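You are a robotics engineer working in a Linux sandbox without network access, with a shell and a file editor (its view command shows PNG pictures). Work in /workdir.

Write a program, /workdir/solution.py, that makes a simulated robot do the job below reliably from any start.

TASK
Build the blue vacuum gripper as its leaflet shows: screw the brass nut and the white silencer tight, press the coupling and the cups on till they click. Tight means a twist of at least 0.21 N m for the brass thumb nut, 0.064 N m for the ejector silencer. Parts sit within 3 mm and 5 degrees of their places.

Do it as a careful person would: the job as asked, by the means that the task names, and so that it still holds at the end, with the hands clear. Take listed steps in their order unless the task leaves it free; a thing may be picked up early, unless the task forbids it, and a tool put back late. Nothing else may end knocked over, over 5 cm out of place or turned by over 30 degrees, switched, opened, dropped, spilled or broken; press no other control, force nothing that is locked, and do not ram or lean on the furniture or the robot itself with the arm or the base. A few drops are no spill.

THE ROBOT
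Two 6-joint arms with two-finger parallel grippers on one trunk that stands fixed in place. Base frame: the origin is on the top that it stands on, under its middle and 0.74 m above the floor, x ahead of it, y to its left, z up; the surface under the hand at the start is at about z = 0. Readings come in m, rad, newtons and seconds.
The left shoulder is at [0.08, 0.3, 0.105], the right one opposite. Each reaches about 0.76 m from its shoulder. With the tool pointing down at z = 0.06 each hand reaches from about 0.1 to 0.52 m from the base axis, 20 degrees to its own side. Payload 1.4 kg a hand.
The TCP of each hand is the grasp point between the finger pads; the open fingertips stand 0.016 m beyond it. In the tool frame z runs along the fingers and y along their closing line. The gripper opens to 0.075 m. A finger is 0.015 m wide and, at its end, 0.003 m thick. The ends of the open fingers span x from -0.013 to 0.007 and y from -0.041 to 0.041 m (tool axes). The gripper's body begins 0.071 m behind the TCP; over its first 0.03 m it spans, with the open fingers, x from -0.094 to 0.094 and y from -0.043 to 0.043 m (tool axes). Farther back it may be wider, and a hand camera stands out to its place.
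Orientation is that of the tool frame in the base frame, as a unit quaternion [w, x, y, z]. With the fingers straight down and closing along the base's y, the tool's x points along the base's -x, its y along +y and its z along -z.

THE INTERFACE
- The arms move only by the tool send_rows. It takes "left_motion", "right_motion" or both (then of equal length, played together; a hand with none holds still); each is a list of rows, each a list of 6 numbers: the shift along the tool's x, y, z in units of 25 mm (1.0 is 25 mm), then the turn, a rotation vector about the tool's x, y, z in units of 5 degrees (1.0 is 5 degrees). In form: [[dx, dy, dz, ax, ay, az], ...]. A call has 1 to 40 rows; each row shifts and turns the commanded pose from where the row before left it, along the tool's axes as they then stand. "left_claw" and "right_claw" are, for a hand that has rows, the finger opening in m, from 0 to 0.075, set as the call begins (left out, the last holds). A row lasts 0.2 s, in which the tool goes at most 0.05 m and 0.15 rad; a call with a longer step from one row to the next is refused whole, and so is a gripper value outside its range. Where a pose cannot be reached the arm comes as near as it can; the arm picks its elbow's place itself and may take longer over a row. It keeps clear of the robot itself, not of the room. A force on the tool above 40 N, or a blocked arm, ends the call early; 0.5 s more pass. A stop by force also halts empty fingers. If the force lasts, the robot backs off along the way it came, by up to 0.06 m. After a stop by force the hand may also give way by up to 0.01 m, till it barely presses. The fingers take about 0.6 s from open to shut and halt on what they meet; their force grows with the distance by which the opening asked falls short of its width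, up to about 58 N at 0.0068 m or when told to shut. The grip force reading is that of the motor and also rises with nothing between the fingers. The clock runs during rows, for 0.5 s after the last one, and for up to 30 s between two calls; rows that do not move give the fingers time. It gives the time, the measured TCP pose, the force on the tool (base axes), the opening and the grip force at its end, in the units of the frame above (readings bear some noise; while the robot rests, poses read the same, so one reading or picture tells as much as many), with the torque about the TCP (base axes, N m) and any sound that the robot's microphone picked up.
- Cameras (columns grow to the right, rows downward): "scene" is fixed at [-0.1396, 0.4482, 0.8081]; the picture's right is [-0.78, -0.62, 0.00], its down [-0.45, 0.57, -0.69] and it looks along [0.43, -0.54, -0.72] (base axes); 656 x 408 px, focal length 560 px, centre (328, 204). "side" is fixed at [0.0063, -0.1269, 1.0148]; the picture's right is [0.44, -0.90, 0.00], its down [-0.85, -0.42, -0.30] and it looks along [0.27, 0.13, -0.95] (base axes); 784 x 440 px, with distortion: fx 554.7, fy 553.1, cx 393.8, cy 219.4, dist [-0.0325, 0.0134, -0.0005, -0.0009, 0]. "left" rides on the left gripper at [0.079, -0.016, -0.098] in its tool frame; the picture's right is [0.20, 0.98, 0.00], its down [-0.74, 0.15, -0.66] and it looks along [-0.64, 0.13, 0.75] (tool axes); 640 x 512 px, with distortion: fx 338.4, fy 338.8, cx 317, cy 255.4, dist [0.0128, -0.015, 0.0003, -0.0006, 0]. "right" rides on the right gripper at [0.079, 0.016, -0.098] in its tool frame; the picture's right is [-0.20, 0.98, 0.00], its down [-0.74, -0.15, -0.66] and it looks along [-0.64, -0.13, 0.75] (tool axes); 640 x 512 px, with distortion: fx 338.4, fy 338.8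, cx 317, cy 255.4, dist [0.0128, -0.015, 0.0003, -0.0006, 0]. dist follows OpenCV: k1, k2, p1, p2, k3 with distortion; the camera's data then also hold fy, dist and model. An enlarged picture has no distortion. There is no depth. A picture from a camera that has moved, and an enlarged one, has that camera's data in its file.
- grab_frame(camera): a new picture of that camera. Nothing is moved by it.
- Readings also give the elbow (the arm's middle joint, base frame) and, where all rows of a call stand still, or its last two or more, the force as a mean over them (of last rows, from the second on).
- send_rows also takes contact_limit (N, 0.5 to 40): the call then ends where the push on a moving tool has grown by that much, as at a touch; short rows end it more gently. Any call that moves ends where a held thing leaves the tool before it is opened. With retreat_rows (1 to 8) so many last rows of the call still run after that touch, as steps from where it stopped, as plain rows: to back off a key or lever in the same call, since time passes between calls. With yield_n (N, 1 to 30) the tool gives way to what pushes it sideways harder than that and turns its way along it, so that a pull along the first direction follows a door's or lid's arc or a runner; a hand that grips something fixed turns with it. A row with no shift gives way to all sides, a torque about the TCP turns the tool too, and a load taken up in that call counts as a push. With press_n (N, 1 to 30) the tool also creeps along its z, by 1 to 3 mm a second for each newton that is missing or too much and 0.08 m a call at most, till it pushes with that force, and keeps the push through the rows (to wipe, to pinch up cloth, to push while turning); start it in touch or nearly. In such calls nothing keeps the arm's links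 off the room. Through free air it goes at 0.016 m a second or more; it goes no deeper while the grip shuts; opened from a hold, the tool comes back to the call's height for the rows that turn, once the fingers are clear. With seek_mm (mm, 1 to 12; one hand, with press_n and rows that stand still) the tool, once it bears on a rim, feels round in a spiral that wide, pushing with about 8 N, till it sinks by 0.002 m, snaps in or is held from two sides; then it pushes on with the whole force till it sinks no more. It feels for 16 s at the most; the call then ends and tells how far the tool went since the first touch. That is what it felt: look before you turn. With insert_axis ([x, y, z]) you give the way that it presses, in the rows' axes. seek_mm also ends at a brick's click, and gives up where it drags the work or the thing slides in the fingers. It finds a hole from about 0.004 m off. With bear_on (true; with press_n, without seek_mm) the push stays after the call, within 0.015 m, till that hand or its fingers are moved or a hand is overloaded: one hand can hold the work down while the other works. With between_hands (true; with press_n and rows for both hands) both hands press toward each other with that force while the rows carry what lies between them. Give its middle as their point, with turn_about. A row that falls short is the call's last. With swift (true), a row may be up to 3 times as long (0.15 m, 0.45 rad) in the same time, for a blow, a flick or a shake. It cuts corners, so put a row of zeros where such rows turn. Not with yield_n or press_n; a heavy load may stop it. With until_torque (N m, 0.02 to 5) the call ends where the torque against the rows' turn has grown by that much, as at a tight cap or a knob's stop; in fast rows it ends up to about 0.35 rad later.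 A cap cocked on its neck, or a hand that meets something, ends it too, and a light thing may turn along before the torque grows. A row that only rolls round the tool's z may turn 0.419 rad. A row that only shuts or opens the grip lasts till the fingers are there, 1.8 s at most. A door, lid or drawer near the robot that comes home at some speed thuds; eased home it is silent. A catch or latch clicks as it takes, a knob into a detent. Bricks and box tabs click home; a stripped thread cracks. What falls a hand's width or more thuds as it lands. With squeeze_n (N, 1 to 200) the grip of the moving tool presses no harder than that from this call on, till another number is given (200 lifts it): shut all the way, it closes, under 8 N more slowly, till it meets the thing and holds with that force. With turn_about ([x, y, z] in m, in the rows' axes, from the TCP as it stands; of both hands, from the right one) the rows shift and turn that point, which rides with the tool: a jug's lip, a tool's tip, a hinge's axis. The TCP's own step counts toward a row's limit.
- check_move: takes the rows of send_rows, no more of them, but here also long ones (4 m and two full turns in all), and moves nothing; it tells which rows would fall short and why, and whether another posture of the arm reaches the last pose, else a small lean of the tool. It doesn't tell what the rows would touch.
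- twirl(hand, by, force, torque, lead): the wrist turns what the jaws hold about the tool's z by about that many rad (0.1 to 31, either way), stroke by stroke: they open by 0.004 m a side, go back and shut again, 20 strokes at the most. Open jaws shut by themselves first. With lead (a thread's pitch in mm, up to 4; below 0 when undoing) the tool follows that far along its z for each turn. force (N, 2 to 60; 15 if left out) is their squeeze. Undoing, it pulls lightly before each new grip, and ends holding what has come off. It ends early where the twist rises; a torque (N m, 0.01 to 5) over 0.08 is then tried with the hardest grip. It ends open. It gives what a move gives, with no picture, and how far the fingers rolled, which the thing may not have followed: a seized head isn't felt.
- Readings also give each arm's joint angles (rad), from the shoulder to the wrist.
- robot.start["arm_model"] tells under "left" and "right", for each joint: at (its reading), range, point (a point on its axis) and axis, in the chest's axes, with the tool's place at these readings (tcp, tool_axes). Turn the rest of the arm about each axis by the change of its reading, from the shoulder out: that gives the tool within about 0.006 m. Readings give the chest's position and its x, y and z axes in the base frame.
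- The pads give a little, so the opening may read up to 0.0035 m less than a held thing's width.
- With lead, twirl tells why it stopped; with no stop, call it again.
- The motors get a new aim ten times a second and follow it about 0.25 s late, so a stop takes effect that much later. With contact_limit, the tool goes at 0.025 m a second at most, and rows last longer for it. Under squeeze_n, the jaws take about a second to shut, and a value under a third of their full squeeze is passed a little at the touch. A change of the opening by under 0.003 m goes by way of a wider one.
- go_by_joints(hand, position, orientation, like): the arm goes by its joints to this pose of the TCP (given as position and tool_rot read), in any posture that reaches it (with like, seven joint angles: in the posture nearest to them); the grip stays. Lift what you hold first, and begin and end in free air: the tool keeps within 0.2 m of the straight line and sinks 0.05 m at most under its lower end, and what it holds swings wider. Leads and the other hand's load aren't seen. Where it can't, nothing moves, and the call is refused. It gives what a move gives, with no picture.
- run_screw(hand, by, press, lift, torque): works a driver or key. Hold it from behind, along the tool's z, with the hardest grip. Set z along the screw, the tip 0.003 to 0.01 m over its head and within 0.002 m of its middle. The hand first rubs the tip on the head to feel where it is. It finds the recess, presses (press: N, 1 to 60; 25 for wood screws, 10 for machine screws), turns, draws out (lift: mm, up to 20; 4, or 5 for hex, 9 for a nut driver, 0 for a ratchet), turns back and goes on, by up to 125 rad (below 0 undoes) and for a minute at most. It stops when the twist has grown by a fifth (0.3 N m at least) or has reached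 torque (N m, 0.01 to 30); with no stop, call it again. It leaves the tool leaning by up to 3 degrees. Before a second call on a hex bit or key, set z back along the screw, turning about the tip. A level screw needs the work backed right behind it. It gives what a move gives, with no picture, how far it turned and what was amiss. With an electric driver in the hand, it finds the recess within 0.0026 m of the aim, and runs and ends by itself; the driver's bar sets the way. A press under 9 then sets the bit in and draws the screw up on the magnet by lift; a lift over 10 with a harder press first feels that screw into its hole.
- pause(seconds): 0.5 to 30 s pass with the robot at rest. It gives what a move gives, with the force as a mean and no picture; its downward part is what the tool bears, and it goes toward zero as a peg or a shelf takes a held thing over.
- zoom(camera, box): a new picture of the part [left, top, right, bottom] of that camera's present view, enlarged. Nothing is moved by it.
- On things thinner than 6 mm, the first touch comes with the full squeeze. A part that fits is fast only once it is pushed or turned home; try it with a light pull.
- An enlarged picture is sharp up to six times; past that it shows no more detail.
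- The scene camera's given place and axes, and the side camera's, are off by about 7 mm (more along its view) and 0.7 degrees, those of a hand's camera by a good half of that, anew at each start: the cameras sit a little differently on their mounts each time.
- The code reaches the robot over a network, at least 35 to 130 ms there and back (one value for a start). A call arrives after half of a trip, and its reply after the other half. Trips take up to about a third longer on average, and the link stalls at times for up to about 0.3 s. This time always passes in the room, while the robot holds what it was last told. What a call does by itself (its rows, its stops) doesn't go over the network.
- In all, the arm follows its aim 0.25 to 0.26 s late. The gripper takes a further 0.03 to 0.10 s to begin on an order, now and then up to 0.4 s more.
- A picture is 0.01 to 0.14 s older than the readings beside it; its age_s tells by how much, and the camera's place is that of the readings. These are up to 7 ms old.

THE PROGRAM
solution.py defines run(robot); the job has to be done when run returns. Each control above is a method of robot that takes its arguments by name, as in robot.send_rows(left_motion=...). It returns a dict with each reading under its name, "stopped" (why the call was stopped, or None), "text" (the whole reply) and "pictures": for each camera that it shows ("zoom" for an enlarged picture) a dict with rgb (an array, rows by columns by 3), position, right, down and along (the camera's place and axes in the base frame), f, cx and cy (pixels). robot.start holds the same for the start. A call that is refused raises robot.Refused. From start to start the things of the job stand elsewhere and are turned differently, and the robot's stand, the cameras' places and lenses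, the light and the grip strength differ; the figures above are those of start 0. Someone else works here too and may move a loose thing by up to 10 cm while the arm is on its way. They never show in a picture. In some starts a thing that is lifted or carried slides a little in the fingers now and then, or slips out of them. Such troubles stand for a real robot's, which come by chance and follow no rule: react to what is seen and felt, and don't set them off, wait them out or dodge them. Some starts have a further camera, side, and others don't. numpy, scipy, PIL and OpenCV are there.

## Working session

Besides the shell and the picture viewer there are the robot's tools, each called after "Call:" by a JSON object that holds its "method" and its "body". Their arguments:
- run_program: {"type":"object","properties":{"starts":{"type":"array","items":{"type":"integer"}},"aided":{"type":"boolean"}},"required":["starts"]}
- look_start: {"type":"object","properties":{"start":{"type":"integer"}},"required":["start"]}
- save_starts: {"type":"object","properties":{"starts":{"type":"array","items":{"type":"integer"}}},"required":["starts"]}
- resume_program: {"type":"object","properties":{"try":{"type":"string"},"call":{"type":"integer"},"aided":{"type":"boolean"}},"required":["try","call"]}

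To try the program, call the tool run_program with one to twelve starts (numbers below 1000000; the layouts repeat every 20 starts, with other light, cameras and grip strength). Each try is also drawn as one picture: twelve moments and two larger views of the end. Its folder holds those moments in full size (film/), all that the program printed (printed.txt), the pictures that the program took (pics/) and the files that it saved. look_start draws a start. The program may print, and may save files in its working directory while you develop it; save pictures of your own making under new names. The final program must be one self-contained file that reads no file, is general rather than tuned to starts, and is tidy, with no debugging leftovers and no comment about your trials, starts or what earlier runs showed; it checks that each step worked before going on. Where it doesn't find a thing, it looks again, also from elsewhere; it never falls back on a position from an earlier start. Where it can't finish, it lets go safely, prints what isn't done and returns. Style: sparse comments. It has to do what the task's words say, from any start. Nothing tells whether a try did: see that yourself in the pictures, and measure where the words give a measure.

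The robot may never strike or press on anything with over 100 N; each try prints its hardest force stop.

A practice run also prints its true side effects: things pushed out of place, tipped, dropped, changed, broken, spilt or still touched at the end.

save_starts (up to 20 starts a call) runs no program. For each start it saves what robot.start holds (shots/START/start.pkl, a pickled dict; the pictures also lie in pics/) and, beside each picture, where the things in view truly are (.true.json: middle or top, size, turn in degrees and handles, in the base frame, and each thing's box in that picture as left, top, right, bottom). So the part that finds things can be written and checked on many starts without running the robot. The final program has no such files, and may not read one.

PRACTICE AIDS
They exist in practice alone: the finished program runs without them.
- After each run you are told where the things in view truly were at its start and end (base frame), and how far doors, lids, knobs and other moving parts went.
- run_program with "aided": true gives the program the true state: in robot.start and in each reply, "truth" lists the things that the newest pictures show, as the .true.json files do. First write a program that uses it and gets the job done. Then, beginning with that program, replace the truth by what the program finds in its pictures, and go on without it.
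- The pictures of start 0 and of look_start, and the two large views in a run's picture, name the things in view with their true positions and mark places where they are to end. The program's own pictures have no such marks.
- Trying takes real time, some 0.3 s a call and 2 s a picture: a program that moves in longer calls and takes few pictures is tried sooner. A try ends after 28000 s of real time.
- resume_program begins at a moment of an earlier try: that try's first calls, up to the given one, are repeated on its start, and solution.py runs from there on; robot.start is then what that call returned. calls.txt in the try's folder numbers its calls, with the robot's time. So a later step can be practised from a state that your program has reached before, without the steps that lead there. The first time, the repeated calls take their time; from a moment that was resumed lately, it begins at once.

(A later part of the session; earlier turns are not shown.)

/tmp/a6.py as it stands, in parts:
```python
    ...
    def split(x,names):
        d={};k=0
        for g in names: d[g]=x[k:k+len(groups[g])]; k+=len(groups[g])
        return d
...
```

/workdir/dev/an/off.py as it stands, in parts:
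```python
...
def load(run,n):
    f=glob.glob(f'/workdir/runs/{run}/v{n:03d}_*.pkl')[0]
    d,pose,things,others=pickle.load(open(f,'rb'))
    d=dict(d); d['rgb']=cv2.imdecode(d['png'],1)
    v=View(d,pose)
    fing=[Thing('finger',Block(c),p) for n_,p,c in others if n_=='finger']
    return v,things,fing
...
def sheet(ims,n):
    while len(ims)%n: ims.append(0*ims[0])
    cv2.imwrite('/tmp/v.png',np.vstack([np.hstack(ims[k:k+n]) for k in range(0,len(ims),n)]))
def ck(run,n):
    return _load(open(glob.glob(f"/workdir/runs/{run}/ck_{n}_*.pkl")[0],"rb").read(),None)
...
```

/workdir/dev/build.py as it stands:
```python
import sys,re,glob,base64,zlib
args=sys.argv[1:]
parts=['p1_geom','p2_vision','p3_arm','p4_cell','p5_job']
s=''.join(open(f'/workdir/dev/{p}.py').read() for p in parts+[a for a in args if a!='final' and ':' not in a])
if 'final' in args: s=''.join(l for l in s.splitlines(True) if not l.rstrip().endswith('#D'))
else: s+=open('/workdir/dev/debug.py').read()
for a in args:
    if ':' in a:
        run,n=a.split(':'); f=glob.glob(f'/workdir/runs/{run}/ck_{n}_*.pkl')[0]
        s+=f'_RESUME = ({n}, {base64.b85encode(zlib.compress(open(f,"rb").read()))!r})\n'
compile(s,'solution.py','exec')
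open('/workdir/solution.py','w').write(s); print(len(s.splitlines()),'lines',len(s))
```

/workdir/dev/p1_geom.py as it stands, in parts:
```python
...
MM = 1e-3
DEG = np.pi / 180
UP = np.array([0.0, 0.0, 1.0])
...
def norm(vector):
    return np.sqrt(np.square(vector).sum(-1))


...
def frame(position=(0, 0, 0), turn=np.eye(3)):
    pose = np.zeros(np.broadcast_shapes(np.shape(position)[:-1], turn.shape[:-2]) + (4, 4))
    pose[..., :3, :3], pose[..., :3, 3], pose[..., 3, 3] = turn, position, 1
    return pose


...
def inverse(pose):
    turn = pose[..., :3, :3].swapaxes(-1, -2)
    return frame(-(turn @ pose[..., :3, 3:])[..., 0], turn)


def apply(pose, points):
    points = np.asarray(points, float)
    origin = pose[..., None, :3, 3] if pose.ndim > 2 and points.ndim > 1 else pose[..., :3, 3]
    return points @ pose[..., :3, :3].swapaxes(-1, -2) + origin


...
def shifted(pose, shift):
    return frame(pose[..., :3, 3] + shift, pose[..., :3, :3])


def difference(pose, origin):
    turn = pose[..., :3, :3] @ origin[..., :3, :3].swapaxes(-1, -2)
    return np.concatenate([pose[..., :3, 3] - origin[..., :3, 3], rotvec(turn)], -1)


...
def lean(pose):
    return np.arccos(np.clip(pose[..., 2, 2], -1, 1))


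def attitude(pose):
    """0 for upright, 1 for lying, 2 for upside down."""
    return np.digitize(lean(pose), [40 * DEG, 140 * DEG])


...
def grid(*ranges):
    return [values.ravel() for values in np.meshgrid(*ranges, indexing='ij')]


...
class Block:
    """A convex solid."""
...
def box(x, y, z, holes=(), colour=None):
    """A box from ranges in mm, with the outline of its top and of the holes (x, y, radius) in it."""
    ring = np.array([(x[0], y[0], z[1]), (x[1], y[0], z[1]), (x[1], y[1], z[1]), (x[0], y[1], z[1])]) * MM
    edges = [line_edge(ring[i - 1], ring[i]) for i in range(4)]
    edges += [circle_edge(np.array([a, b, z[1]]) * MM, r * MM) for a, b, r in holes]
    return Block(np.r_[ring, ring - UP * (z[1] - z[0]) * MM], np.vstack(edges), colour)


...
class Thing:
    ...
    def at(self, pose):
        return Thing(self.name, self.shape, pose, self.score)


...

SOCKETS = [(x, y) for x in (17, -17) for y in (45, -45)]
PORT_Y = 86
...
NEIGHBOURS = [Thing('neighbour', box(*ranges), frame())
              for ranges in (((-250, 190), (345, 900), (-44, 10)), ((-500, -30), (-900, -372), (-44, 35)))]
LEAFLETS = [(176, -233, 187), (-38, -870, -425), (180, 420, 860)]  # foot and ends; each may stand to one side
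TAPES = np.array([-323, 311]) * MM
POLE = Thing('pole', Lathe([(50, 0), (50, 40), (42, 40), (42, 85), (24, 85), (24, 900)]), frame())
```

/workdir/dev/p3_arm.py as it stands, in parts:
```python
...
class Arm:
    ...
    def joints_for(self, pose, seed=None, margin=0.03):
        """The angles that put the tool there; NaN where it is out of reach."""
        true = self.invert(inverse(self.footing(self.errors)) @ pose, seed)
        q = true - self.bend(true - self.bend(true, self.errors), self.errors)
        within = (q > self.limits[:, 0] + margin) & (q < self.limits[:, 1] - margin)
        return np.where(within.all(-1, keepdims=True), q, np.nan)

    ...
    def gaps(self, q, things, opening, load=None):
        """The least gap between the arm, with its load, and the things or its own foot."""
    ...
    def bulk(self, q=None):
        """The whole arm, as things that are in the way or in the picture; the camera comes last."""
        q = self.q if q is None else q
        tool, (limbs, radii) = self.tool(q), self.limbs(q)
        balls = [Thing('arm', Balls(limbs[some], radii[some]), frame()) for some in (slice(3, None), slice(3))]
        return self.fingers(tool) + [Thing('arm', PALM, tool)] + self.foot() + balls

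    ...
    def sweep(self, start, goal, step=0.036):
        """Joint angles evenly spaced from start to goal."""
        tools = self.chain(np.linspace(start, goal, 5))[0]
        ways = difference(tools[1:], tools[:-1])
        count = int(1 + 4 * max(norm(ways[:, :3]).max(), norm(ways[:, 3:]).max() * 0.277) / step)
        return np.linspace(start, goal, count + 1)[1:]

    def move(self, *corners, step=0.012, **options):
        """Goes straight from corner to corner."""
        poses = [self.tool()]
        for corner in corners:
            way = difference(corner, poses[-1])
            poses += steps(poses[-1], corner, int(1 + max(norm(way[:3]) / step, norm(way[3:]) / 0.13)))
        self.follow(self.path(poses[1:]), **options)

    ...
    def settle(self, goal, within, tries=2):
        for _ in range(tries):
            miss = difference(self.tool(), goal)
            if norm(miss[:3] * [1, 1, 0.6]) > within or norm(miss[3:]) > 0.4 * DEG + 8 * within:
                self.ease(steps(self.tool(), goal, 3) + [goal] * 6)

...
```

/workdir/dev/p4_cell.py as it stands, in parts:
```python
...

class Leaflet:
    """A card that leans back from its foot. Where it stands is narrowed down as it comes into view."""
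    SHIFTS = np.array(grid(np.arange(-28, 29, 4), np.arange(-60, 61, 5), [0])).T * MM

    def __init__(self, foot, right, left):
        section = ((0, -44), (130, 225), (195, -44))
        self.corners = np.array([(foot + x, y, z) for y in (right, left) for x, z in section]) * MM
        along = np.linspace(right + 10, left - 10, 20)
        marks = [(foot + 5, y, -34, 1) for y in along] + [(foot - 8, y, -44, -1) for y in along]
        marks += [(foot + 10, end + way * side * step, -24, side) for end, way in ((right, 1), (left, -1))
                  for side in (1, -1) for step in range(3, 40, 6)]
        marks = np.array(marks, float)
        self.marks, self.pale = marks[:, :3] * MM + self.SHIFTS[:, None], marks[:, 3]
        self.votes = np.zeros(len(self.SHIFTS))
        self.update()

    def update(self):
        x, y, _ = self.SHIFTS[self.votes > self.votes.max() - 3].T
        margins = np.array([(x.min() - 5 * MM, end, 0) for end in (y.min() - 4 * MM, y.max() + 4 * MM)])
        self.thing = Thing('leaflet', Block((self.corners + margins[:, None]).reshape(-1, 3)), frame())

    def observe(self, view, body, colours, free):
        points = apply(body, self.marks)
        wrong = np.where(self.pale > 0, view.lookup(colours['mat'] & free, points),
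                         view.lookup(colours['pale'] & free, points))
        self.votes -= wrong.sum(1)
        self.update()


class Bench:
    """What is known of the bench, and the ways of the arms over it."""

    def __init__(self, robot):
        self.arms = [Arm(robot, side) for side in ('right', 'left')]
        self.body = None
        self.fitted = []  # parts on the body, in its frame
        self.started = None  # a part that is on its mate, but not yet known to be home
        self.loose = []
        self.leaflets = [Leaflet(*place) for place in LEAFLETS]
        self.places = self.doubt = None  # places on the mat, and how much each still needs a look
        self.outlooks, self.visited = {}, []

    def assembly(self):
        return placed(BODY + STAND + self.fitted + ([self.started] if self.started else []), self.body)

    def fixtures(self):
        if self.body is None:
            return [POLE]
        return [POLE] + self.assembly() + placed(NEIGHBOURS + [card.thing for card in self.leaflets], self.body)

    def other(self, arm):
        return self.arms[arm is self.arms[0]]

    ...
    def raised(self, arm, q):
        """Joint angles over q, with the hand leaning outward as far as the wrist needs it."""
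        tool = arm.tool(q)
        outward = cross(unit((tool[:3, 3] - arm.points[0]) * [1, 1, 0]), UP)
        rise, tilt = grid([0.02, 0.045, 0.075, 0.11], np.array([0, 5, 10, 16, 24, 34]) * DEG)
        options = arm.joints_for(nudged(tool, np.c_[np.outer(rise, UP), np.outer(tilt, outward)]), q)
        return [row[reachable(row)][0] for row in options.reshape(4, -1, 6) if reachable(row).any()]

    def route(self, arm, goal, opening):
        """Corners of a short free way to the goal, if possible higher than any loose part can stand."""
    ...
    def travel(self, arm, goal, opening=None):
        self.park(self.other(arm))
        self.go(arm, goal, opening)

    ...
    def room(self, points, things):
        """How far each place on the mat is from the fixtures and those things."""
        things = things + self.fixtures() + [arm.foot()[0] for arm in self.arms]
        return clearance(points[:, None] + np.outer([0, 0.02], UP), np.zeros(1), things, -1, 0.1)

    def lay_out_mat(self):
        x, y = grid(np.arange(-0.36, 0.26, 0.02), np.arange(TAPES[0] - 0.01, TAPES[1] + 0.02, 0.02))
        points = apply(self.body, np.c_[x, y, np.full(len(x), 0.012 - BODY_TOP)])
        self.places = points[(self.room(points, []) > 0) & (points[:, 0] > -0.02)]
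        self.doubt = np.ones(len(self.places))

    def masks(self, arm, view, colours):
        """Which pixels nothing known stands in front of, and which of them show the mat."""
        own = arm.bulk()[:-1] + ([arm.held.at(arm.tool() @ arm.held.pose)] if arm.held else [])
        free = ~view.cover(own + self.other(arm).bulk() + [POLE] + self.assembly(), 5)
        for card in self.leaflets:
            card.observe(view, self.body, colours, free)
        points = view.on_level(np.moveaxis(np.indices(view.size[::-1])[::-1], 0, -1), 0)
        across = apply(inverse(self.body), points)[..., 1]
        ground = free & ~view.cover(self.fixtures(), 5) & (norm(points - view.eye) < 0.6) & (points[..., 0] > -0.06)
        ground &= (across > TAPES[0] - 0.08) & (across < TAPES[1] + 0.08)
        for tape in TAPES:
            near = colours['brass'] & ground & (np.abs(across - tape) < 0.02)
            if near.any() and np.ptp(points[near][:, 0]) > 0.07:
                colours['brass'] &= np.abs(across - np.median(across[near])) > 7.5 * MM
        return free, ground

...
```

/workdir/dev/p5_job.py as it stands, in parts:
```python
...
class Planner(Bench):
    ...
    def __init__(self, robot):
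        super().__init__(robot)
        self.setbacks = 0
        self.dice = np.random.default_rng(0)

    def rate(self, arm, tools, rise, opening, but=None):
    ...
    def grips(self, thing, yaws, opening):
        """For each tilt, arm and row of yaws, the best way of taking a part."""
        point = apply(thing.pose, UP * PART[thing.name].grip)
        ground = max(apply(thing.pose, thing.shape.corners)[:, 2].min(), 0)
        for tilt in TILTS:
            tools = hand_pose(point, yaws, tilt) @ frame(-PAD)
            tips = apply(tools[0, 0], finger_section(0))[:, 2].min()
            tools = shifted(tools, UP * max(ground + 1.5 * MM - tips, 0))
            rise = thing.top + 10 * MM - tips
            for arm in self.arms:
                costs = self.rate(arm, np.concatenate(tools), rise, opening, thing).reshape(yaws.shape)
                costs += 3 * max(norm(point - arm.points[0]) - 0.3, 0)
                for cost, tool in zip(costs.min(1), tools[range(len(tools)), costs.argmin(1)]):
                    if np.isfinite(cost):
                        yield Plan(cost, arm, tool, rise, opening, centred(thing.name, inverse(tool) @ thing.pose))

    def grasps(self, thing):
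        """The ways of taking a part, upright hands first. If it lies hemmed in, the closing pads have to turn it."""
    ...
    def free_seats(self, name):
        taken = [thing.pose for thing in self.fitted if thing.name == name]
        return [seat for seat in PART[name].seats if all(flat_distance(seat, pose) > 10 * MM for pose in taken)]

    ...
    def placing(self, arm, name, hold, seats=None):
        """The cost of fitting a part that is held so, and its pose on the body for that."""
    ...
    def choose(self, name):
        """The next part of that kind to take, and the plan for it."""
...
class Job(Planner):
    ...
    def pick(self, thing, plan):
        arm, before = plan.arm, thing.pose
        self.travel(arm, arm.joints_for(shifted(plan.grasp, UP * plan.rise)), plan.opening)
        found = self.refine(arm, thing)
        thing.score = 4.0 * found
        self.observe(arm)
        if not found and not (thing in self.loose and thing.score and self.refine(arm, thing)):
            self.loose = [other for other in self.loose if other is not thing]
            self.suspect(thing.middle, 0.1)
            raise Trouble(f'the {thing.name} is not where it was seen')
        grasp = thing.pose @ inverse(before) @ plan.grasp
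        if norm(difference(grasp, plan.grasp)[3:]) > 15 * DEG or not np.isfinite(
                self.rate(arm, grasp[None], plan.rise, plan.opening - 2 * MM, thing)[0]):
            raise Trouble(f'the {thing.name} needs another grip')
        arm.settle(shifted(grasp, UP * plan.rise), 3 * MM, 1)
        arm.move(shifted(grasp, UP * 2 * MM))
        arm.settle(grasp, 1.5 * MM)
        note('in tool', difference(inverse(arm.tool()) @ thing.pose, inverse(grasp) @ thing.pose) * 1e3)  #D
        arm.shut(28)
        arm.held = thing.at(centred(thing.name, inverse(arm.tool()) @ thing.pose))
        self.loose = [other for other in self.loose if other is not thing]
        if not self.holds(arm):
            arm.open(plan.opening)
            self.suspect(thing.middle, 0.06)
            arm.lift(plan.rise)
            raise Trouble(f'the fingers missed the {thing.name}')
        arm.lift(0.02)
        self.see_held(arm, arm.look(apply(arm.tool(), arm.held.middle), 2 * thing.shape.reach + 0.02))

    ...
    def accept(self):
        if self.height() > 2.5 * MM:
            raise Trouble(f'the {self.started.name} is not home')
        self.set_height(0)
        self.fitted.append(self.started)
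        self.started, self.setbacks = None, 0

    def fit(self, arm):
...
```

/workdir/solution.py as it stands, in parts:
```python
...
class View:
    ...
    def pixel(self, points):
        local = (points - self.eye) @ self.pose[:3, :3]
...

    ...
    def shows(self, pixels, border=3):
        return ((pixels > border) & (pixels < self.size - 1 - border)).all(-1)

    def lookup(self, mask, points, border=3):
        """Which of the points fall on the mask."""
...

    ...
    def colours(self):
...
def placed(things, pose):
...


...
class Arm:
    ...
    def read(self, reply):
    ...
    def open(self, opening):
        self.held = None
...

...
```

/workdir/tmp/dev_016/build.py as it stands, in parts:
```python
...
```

View /tmp/v.png

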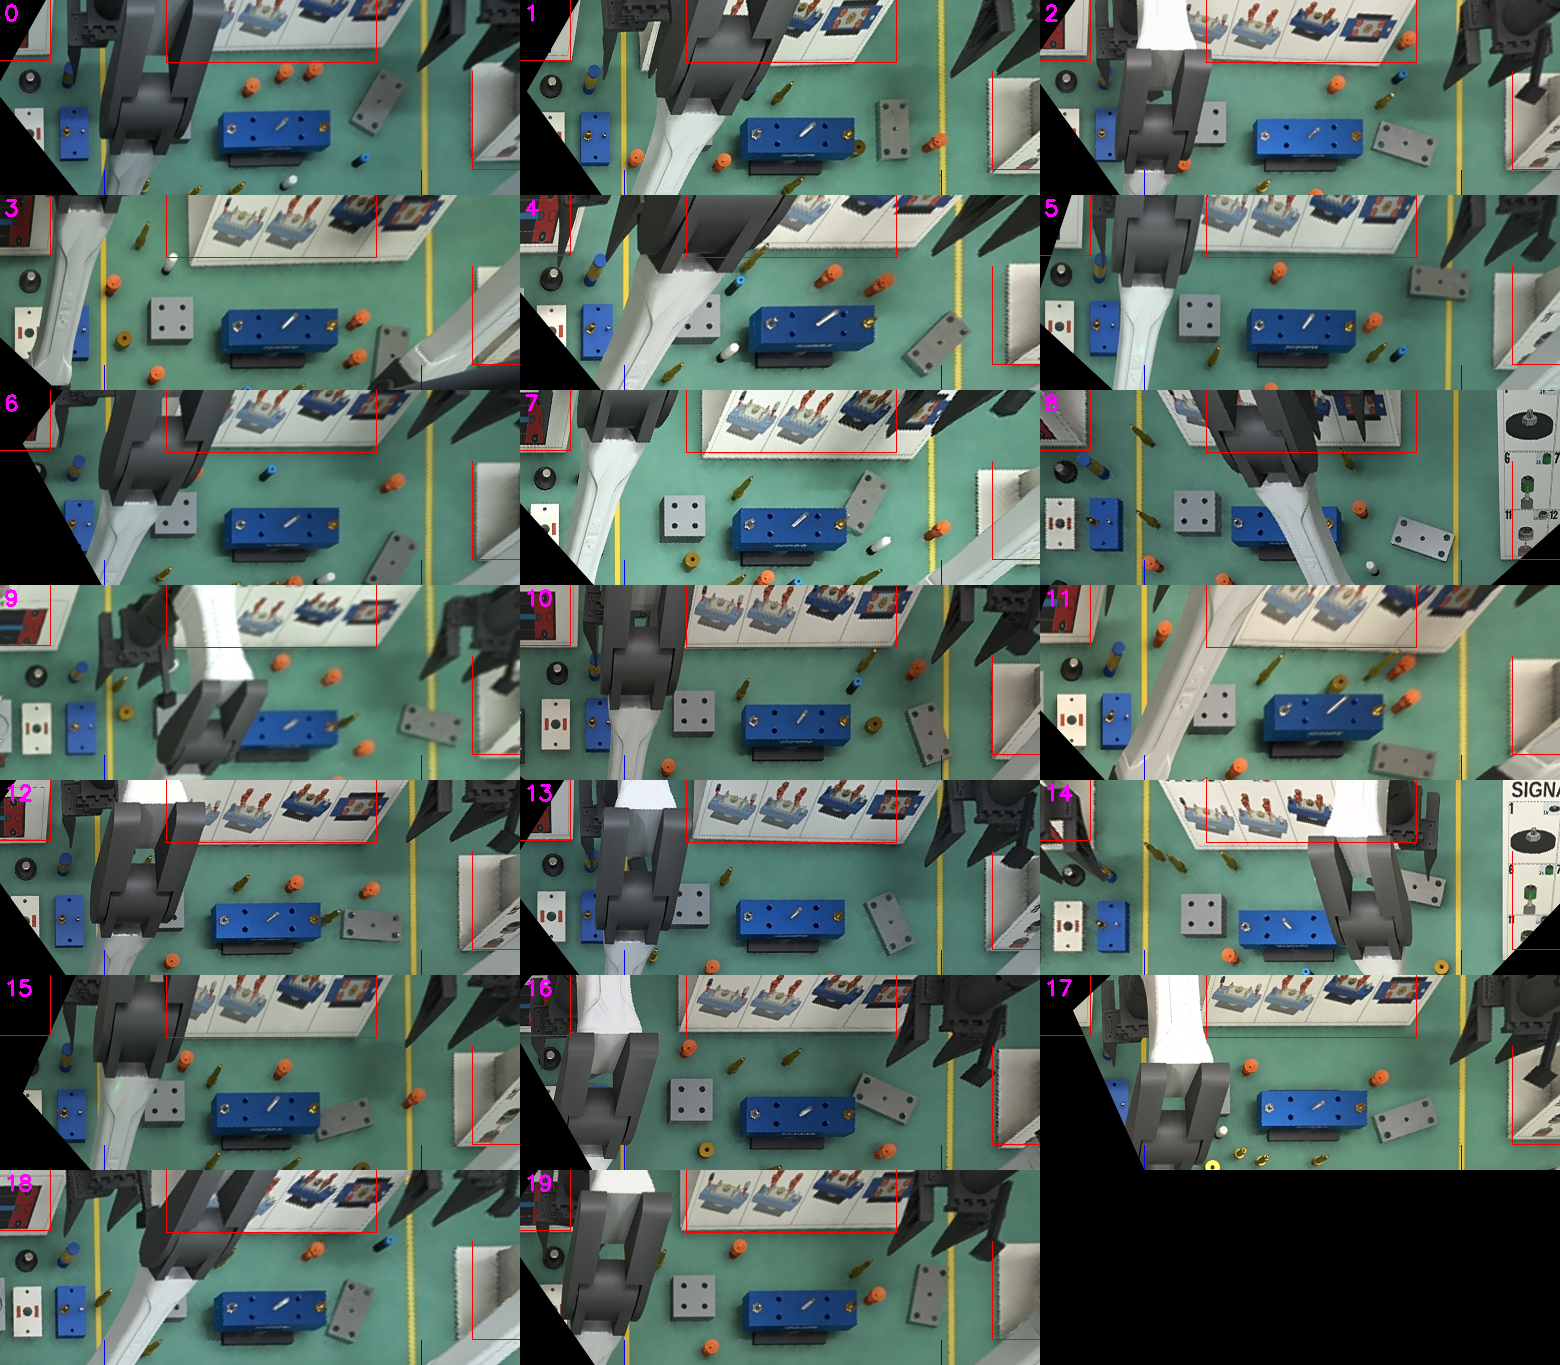

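```bash
cd /workdir && python - <<'E'
p='dev/p1_geom.py'; s=open(p).read()
s=s.replace("""LEAFLETS = [(176, -233, 187), (-38, -870, -425), (180, 420, 860)]  # foot and ends; each may stand to one side
""","""NEIGHBOURS += [leaflet(-46, -885, -413), leaflet(170, 408, 875)]
""")
s=s.replace("""SOCKETS = [""","""def leaflet(foot, right, left):
    \"\"\"A card that leans back from its foot, with its prop.\"\"\"
    corners = [(foot + x, y, z) for y in (right, left) for x, z in ((0, -44), (130, 225), (205, -44))]
    return Thing('leaflet', Block(np.array(corners) * MM), frame())


SOCKETS = [""",1)
open(p,'w').write(s)
p='dev/p4_cell.py'; s=open(p).read()
a=s.index('class Leaflet'); b=s.index('class Bench')
s=s[:a]+'''class Leaflet:
    """The card behind the body. It counts as standing at every place that the mat has not been seen at."""
    FOOTS, RIGHTS = grid(np.arange(148, 205, 4), np.arange(-313, -152, 5))
    WIDTH = 420

    def __init__(self):
        marks = [(7, y, -44) for y in np.linspace(10, self.WIDTH - 10, 20)]
        marks += [(x, y, -44) for x in (15, 50, 90) for step in (7, 15, 25) for y in (step, self.WIDTH - step)]
        self.marks = (np.array(marks) + np.c_[self.FOOTS, self.RIGHTS, 0 * self.FOOTS][:, None]) * MM
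        self.against = np.zeros(len(self.marks))

    def thing(self):
        likely = self.against < self.against.min() + 3
        return leaflet(self.FOOTS[likely].min(), self.RIGHTS[likely].min(), self.RIGHTS[likely].max() + self.WIDTH)

    def observe(self, view, body, mat):
        points = apply(body, self.marks)
        self.against += (view.lookup(mat, points) & (norm(points - view.eye) < 0.42)).sum(1)


'''+s[b:]
s=s.replace("self.leaflets = [Leaflet(*place) for place in LEAFLETS]","self.leaflet = Leaflet()")
s=s.replace("placed(NEIGHBOURS + [card.thing for card in self.leaflets], self.body)","placed(NEIGHBOURS + [self.leaflet.thing()], self.body)")
s=s.replace("""        for card in self.leaflets:
            card.observe(view, self.body, colours, free)
""","""        self.leaflet.observe(view, self.body, colours['mat'] & free)
""")
open(p,'w').write(s)
E
cp solution.py tmp/sol_021.py; python dev/build.py; cat > /tmp/r5.py <<'E'
exec(open('/workdir/dev/an/off.py').read())
np.set_printoptions(precision=0, linewidth=220)
ims=[]
for run in sys.argv[1:]:
    n=sorted(int(f.split('ck_')[1].split('_')[0]) for f in glob.glob(f'/workdir/runs/{run}/ck_*'))
    job=ck(run,n[-1]); c=Leaflet(); out=[]; best=(0,None)
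    for f in sorted(glob.glob(f'/workdir/runs/{run}/v*_observe.pkl')):
        k=int(f.split('/')[-1][1:4]); v,th,fi=load(run,k); col=v.colours()
        c.observe(v,job.body,col['mat']); P=c.thing().shape.corners*1e3
        o=(int(P[:,0].min()),int(P[:,1].min()),int(P[:,1].max()),int(c.against.min()))
        if not out or out[-1][1]!=o: out.append((k,o))
    print(run,out)
    P=apply(job.body,c.thing().shape.corners); sc=[]
    for f in sorted(glob.glob(f'/workdir/runs/{run}/v*_observe.pkl')):
        k=int(f.split('/')[-1][1:4]); v,th,fi=load(run,k); px=v.pixel(P[[0,3]])
        sc.append(((v.shows(px,20)&(px[:,1]<330))/norm(P[[0,3]]-v.eye),v))
    for j in (0,1):
        v=max(sc,key=lambda s:s[0][j])[1]; im=v.pic['rgb'][:,:,::-1].copy()
        for a,b in ((0,3),(0,1),(0,2),(3,4),(3,5)):
            for p in v.pixel(np.linspace(P[a],P[b],60)): cv2.circle(im,tuple(p.astype(int).tolist()),1,(0,0,255),-1)
        ims.append(cv2.resize(im,(400,320),interpolation=cv2.INTER_AREA))
sheet(ims,4)
E
python /tmp/r5.py 021_start22 021_start23 021_start26 021_start29 018_start4 017_start1
```

```text
1982 lines 100158
021_start22 [(5, (168, -313, 267, 0)), (36, (172, -208, 267, 0)), (54, (172, -163, 267, 0))]
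021_start23 [(5, (152, -313, 267, 0)), (7, (156, -313, 267, 0)), (12, (156, -313, 262, 0)), (14, (156, -313, 157, 0)), (35, (156, -313, 152, 0))]
021_start26 [(5, (180, -313, 267, 0)), (12, (180, -313, 227, 0)), (37, (180, -313, 217, 0)), (46, (180, -313, 212, 0)), (146, (184, -313, 212, 0))]
021_start29 [(5, (180, -313, 267, 0)), (20, (180, -313, 222, 0)), (69, (180, -313, 217, 0)), (153, (184, -308, 217, 0))]
018_start4 [(5, (180, -313, 267, 0)), (10, (180, -313, 207, 0)), (47, (180, -313, 197, 0)), (124, (184, -313, 197, 0)), (142, (184, -238, 197, 0))]
017_start1 [(5, (172, -313, 267, 0)), (54, (176, -158, 267, 3)), (72, (180, -153, 267, 3)), (102, (188, -153, 267, 6)), (109, (188, -153, 267, 13)), (125, (188, -153, 267, 20)), (148, (192, -153, 267, 20)), (157, (192, -153, 267, 23)), (165, (196, -153, 267, 23)), (181, (196, -153, 267, 28)), (191, (200, -153, 267, 28)), (203, (200, -153, 267, 29)), (221, (200, -153, 267, 32)), (226, (200, -153, 267, 39))]
```

View /tmp/v.png

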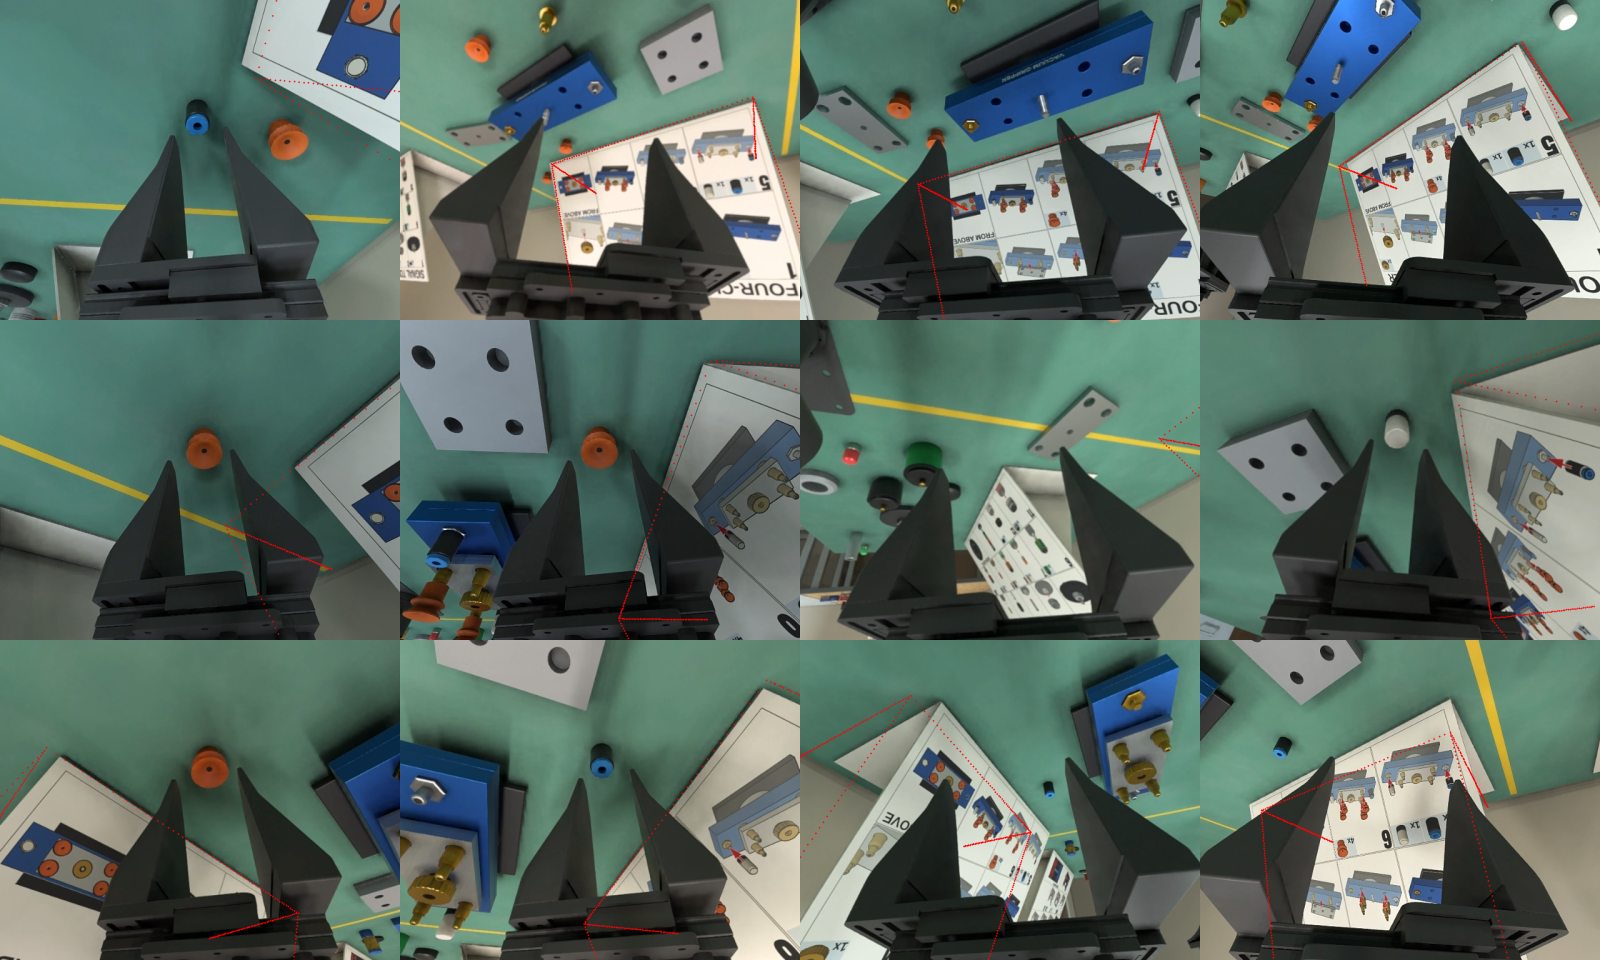

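```bash
cd /workdir && cat > /tmp/r6.py <<'E'
exec(open('/workdir/dev/an/off.py').read())
run='017_start1'; ims=[]
n=sorted(int(f.split('ck_')[1].split('_')[0]) for f in glob.glob(f'/workdir/runs/{run}/ck_*'))
job=ck(run,n[-1])
for k in (54,72,102,109,125,181):
    v,th,fi=load(run,k); col=v.colours(); im=v.pic['rgb'][:,:,::-1].copy(); im[col['mat']]=im[col['mat']]*.5+[0,90,0]
    c=Leaflet(); i=np.argmin(abs(c.FOOTS-180)+abs(c.RIGHTS+168))
    for p in v.pixel(apply(job.body,c.marks[i])):
        if v.shows(p): cv2.circle(im,tuple(p.astype(int).tolist()),2,(0,0,255),-1)
    ims.append(cv2.resize(im,(500,400)))
sheet(ims,3)
E
python /tmp/r6.py
```

```text
(no output)
```

View /tmp/v.png

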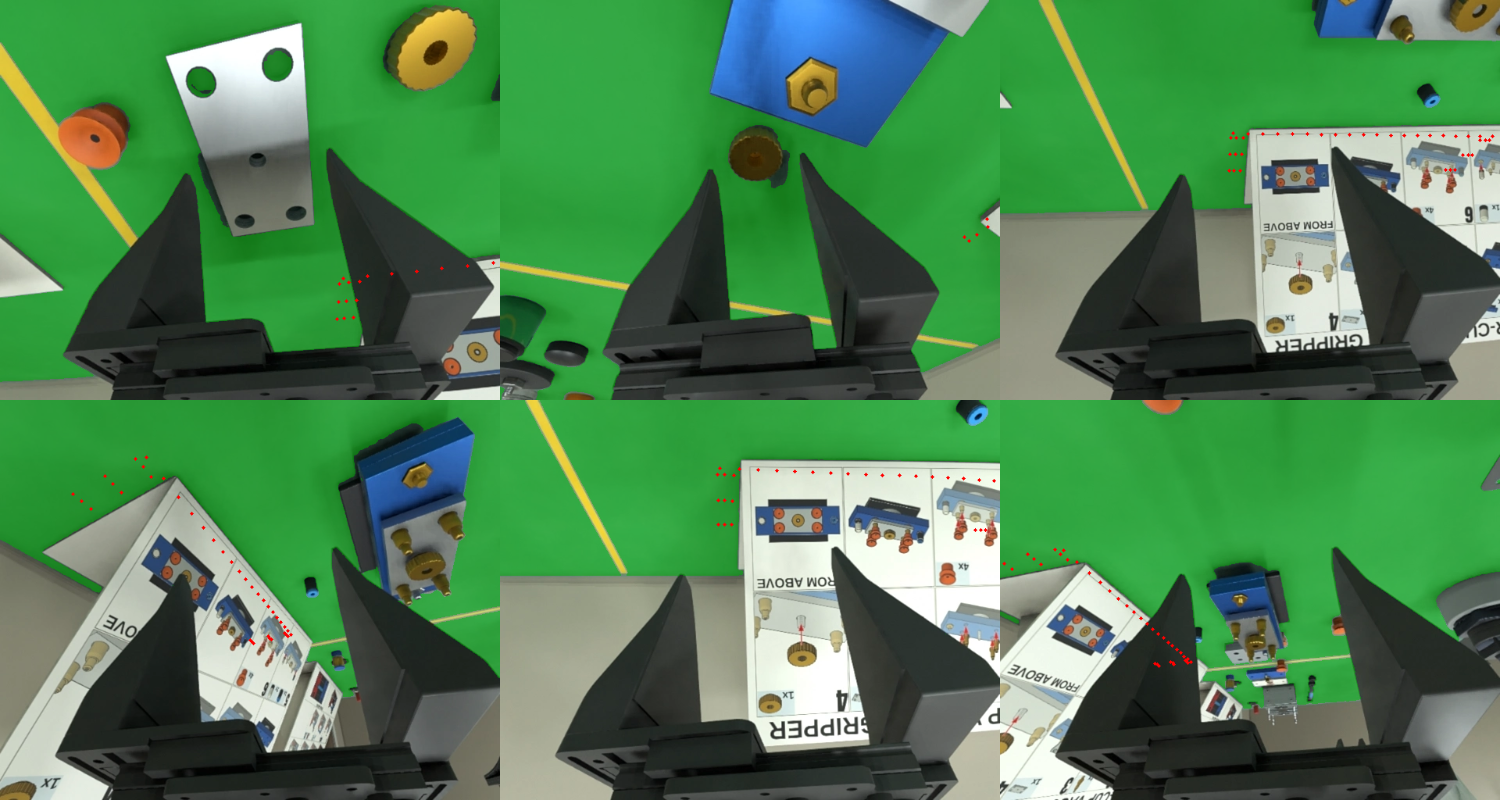

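```bash
cd /workdir && python - <<'E'
p='dev/p1_geom.py'; s=open(p).read()
s+="""BACK = Thing('back', box((-400, -35), (-130, 130), (0, 600)), frame())  # no arm reaches round the pole
"""
open(p,'w').write(s)
p='dev/p4_cell.py'; s=open(p).read()
s=s.replace("np.arange(-313, -152, 5)","np.arange(-343, -87, 5)")
s=s.replace("""        return leaflet(self.FOOTS[likely].min(), self.RIGHTS[likely].min(), self.RIGHTS[likely].max() + self.WIDTH)
""","""        rights = self.RIGHTS[likely]
        return leaflet(self.FOOTS[likely].min() - 5, rights.min() - 5, rights.max() + self.WIDTH + 5)
""")
s=s.replace("""            return [POLE]
        return [POLE] + self.assembly()""","""            return [POLE, BACK]
        return [POLE, BACK] + self.assembly()""")
s=s.replace("""np.arange(-0.36, 0.26, 0.02)""","""np.arange(-0.36, 0.25, 0.02)""")
s=s.replace("""        self.places = points[(self.room(points, []) > 0) & (points[:, 0] > -0.02)]
        self.doubt = np.ones(len(self.places))
""","""        far = x > 0.14
        keep = ((self.room(points, []) > 0) | far) & (points[:, 0] > -0.02)
        self.places, self.doubt = points[keep], np.where(far, 0.3, 1)[keep]
""")
open(p,'w').write(s)
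p='dev/p5_job.py'; s=open(p).read()
s=s.replace("""        self.setbacks = 0
        self.dice""","""        self.setbacks = 0
        self.barred = []  # plans whose grip the arm could not get to
        self.dice""")
s=s.replace("""                costs += 3 * max(norm(point - arm.points[0]) - 0.3, 0)
""","""                costs += 3 * max(norm(point - arm.points[0]) - 0.3, 0)
                for plan in self.barred:
                    costs[(norm(difference(tools, plan.grasp) * np.repeat([15, 1], 3)) < 0.4) & (arm is plan.arm)] = np.inf
""")
s=s.replace("""        self.travel(arm, arm.joints_for(shifted(plan.grasp, UP * plan.rise)), plan.opening)
        found""","""        self.barred.append(plan)
        self.travel(arm, arm.joints_for(shifted(plan.grasp, UP * plan.rise)), plan.opening)
        self.barred.pop()
        found""")
s=s.replace("""        arm.settle(shifted(grasp, UP * plan.rise), 3 * MM, 1)
        arm.move(shifted(grasp, UP * 2 * MM))
        arm.settle(grasp, 1.5 * MM)
""","""        self.barred.append(plan)
        arm.settle(shifted(grasp, UP * plan.rise), 3 * MM, 1)
        arm.move(shifted(grasp, UP * 2 * MM))
        arm.settle(grasp, 1.5 * MM)
        self.barred.pop()
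""")
s=s.replace("self.started, self.setbacks = None, 0\n","self.started, self.setbacks, self.barred = None, 0, []\n")
open(p,'w').write(s)
E
python dev/build.py;  python /tmp/r5.py 021_start22 021_start23 021_start26 021_start29 018_start4 017_start1 | cut -c1-300; cat >> dev/an/off.py <<'E'
_ck=ck
def ck(run,n):
    j=_ck(run,n)
    if not hasattr(j,'leaflet'):
        j.leaflet=Leaflet()
        for f in sorted(glob.glob(f'/workdir/runs/{run}/v*_observe.pkl'))[:12]:
            v=load(run,int(f.split('/')[-1][1:4]))[0]; j.leaflet.observe(v,j.body,v.colours()['mat'])
    if not hasattr(j,'barred'): j.barred=[]
    return j
E
ls runs/021_start23/ck*; cat > /tmp/g7.py <<'E'
exec(open('/workdir/dev/an/off.py').read())
import time
job=ck('021_start23',98); arm=job.arms[0]
th=[t for t in job.loose if t.name=='stem' and attitude(t.pose)==1][0]
t=time.time()
for p in job.grasps(th):
    c,seat=job.placing(p.arm,'stem',p.hold)
    print(p.arm.side,round(p.cost,1),round(180-lean(p.grasp)/DEG),p.arm.joints_for(p.grasp).round(2),'hold lean',round(180-lean(p.hold)/DEG),c)
print(time.time()-t)
th2,p=job.choose('stem'); print(p.cost,round(180-lean(p.grasp)/DEG),p.rest); print(time.time()-t)
print(len(job.route(p.arm,p.arm.joints_for(shifted(p.grasp,UP*p.rise)),p.opening)))
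E
python /tmp/g7.py; tail -1 /tmp/log.txt
```

```text
1992 lines 100711
021_start22 [(5, (159, -348, 337, 0)), (16, (163, -348, 337, 0)), (36, (167, -213, 337, 0)), (54, (167, -168, 337, 0))]
021_start23 [(5, (147, -348, 337, 0)), (7, (151, -348, 337, 0)), (12, (151, -348, 332, 0)), (14, (151, -348, 162, 0)), (35, (151, -348, 157, 0))]
021_start26 [(5, (171, -348, 337, 0)), (7, (175, -348, 337, 0)), (12, (175, -348, 232, 0)), (37, (175, -348, 222, 0)), (46, (175, -348, 217, 0)), (57, (175, -338, 217, 0)), (146, (179, -338, 217, 0))]
021_start29 [(5, (175, -348, 337, 0)), (20, (175, -348, 227, 0)), (22, (175, -338, 227, 0)), (69, (175, -338, 222, 0)), (153, (179, -313, 222, 0))]
018_start4 [(5, (175, -348, 337, 0)), (10, (175, -348, 212, 0)), (47, (175, -348, 202, 0)), (124, (179, -348, 202, 0)), (142, (179, -243, 202, 0))]
017_start1 [(5, (167, -348, 337, 0)), (54, (167, -153, 337, 0)), (102, (167, -148, 337, 0)), (104, (167, -148, 332, 0)), (109, (167, -143, 332, 0)), (130, (167, -143, 292, 0)), (165, (171, -143, 292, 0))]
runs/021_start23/ck_100_stem.pkl
runs/021_start23/ck_28_stem.pkl
runs/021_start23/ck_51_stem.pkl
runs/021_start23/ck_73_stem.pkl
runs/021_start23/ck_98_stem.pkl
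right 3.2 10 [ 1.5 -0.   2.4  1.   1.5  0.5] hold lean 93 inf
right 4.0 20 [1.4 0.1 2.2 1.1 1.4 0.5] hold lean 83 inf
left 7.9 43 [ 1.5  0.3  2.   0.2  1.2 -0.5] hold lean 60 inf
0.5559053421020508
6.0989562802048045 10 [[-0.1 -0.9  0.5  0.1]
 [-0.1  0.5  0.9 -0.2]
 [-1.   0.  -0.2  0. ]
 [ 0.   0.   0.   1. ]]
4.423259258270264
[0 #0] PLAN stem shifting [  29.2 -152.2    7.8]mm right 6.1 tilt 10 [ 108.5 -188.    11.6]mmTraceback (most recent call last):
  File "/tmp/g7.py", line 11, in <module>
    print(len(job.route(p.arm,p.arm.joints_for(shifted(p.grasp,UP*p.rise)),p.opening)))
              ~~~~~~~~~^^^^^^^^^^^^^^^^^^^^^^^^^^^^^^^^^^^^^^^^^^^^^^^^^^^^^^^^^^^^^^
  File "<string>", line 1089, in route
Trouble: no free way for the right arm
```

```bash
cd /workdir && cat > /tmp/g8.py <<'E'
exec(open('/workdir/dev/an/off.py').read())
np.set_printoptions(precision=2,linewidth=200)
job=ck('021_start23',98); arm=job.arms[0]
th2,p=job.choose('stem')
goal=p.arm.joints_for(shifted(p.grasp,UP*p.rise))
things = job.fixtures() + job.loose + job.other(arm).bulk()
print(arm.q,goal,job.other(arm).q)
def why(q):
    g=[(arm.gaps(q,[t],p.opening),t.name) for t in things]; g0=arm.gaps(q,[],p.opening)
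    m=min(g,key=lambda x:x[0]); return f'{m[0]*1e3:.0f} {m[1] if m[0]<g0 else "own"}'
print(why(arm.q),why(goal))
for q in job.raised(arm,goal): print(q,why(q),[why(x) for x in arm.sweep(goal,q,0.02)])
E
python /tmp/g8.py
```

```text
[-0.91 -0.41  1.86  1.44  1.58 -0.  ] [ 1.5  -0.09  2.27  1.16  1.49  0.52] [1.16 0.73 0.91 1.38 1.58 0.1 ]
30 own 7 pole
[ 1.5  -0.12  2.21  1.25  1.49  0.52] 7 pole ['7 pole', '7 pole']
[ 1.5  -0.14  2.13  1.36  1.49  0.52] 7 pole ['7 pole', '7 pole', '7 pole']
[ 1.5  -0.15  2.02  1.48  1.49  0.52] 7 pole ['7 pole', '7 pole', '7 pole', '7 pole']
[ 1.43 -0.38  2.01  1.46  1.41  0.45] 21 arm ['10 pole', '13 pole', '16 pole', '17 arm', '15 arm', '21 arm']
```

```bash
cd /workdir && for s in 29 22 26; do echo == $s; grep -E 'wind|SLIP|TROUBLE|span' runs/021_start$s/log.txt | awk '/span|SLIP|TROUBLE/ || $7<0.3' | sed -E 's/ M .* w / w /' | cut -c1-110 | tail -42 | awk '{printf "%s | ", $0; if (NR%2==0) print ""}'; echo; done
```

```text
== 29
[459 #204] span -192 height 7.11 | [688 #308] span -192 height 3.21 | 

== 22
[304 #156] span -192 height 7.39 | [496 #246] span -192 height 2.78 | 

== 26
[383 #188] span -192 height 7.33 | [569 #274] span -192 height 2.76 | 
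```

```bash
cd /workdir && cat > /tmp/ph.py <<'E'
exec(open('/workdir/dev/an/off.py').read())
for run in sys.argv[1:]:
    n=sorted(int(f.split('ck_')[1].split('_')[0]) for f in glob.glob(f'/workdir/runs/{run}/ck_*'))
    seen=[]
    for k in n:
        job=_ck(run,k)
        for t in job.loose:
            if (attitude(t.pose) or not job.free_seats(t.name) if t.name!='rack' else 0) and not any(t.name==u.name and norm(t.middle-u.middle)<.02 for u in seen):
                seen.append(t); print(run,k,t.name,round(lean(t.pose)/DEG),(t.middle*1e3).round(),'body frame',(apply(inverse(job.body),t.middle)*1e3).round(),round(t.score,2))
E
python /tmp/ph.py 021_start22 021_start26 021_start29 021_start23 018_start4
```

```text
021_start22 337 silencer 180 [353. 117.  15.] body frame [  8. 174. -30.] 0.68
021_start22 337 coupling 90 [ 308. -137.    8.] body frame [-30. -81. -36.] 1.16
021_start22 405 stem 99 [ 632. -378.    8.] body frame [ 299. -315.  -32.] 0.75
021_start26 342 coupling 0 [290. 246.  12.] body frame [  7. 352. -33.] 1.34
021_start26 342 coupling 0 [269. 247.  12.] body frame [-15. 353. -33.] 1.43
021_start29 87 stem 99 [681. 256.   8.] body frame [338. 312. -34.] 0.36
021_start29 394 coupling 90 [ 368. -135.    8.] body frame [ 27. -80. -36.] 1.18
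021_start23 28 stem 99 [  29. -152.    8.] body frame [-209.    6.  -37.] 0.92
018_start4 452 silencer 180 [360.   4.  15.] body frame [ 24. 161. -30.] 0.55
018_start4 452 coupling 90 [ 310. -236.    8.] body frame [-29. -79. -36.] 0.98
```

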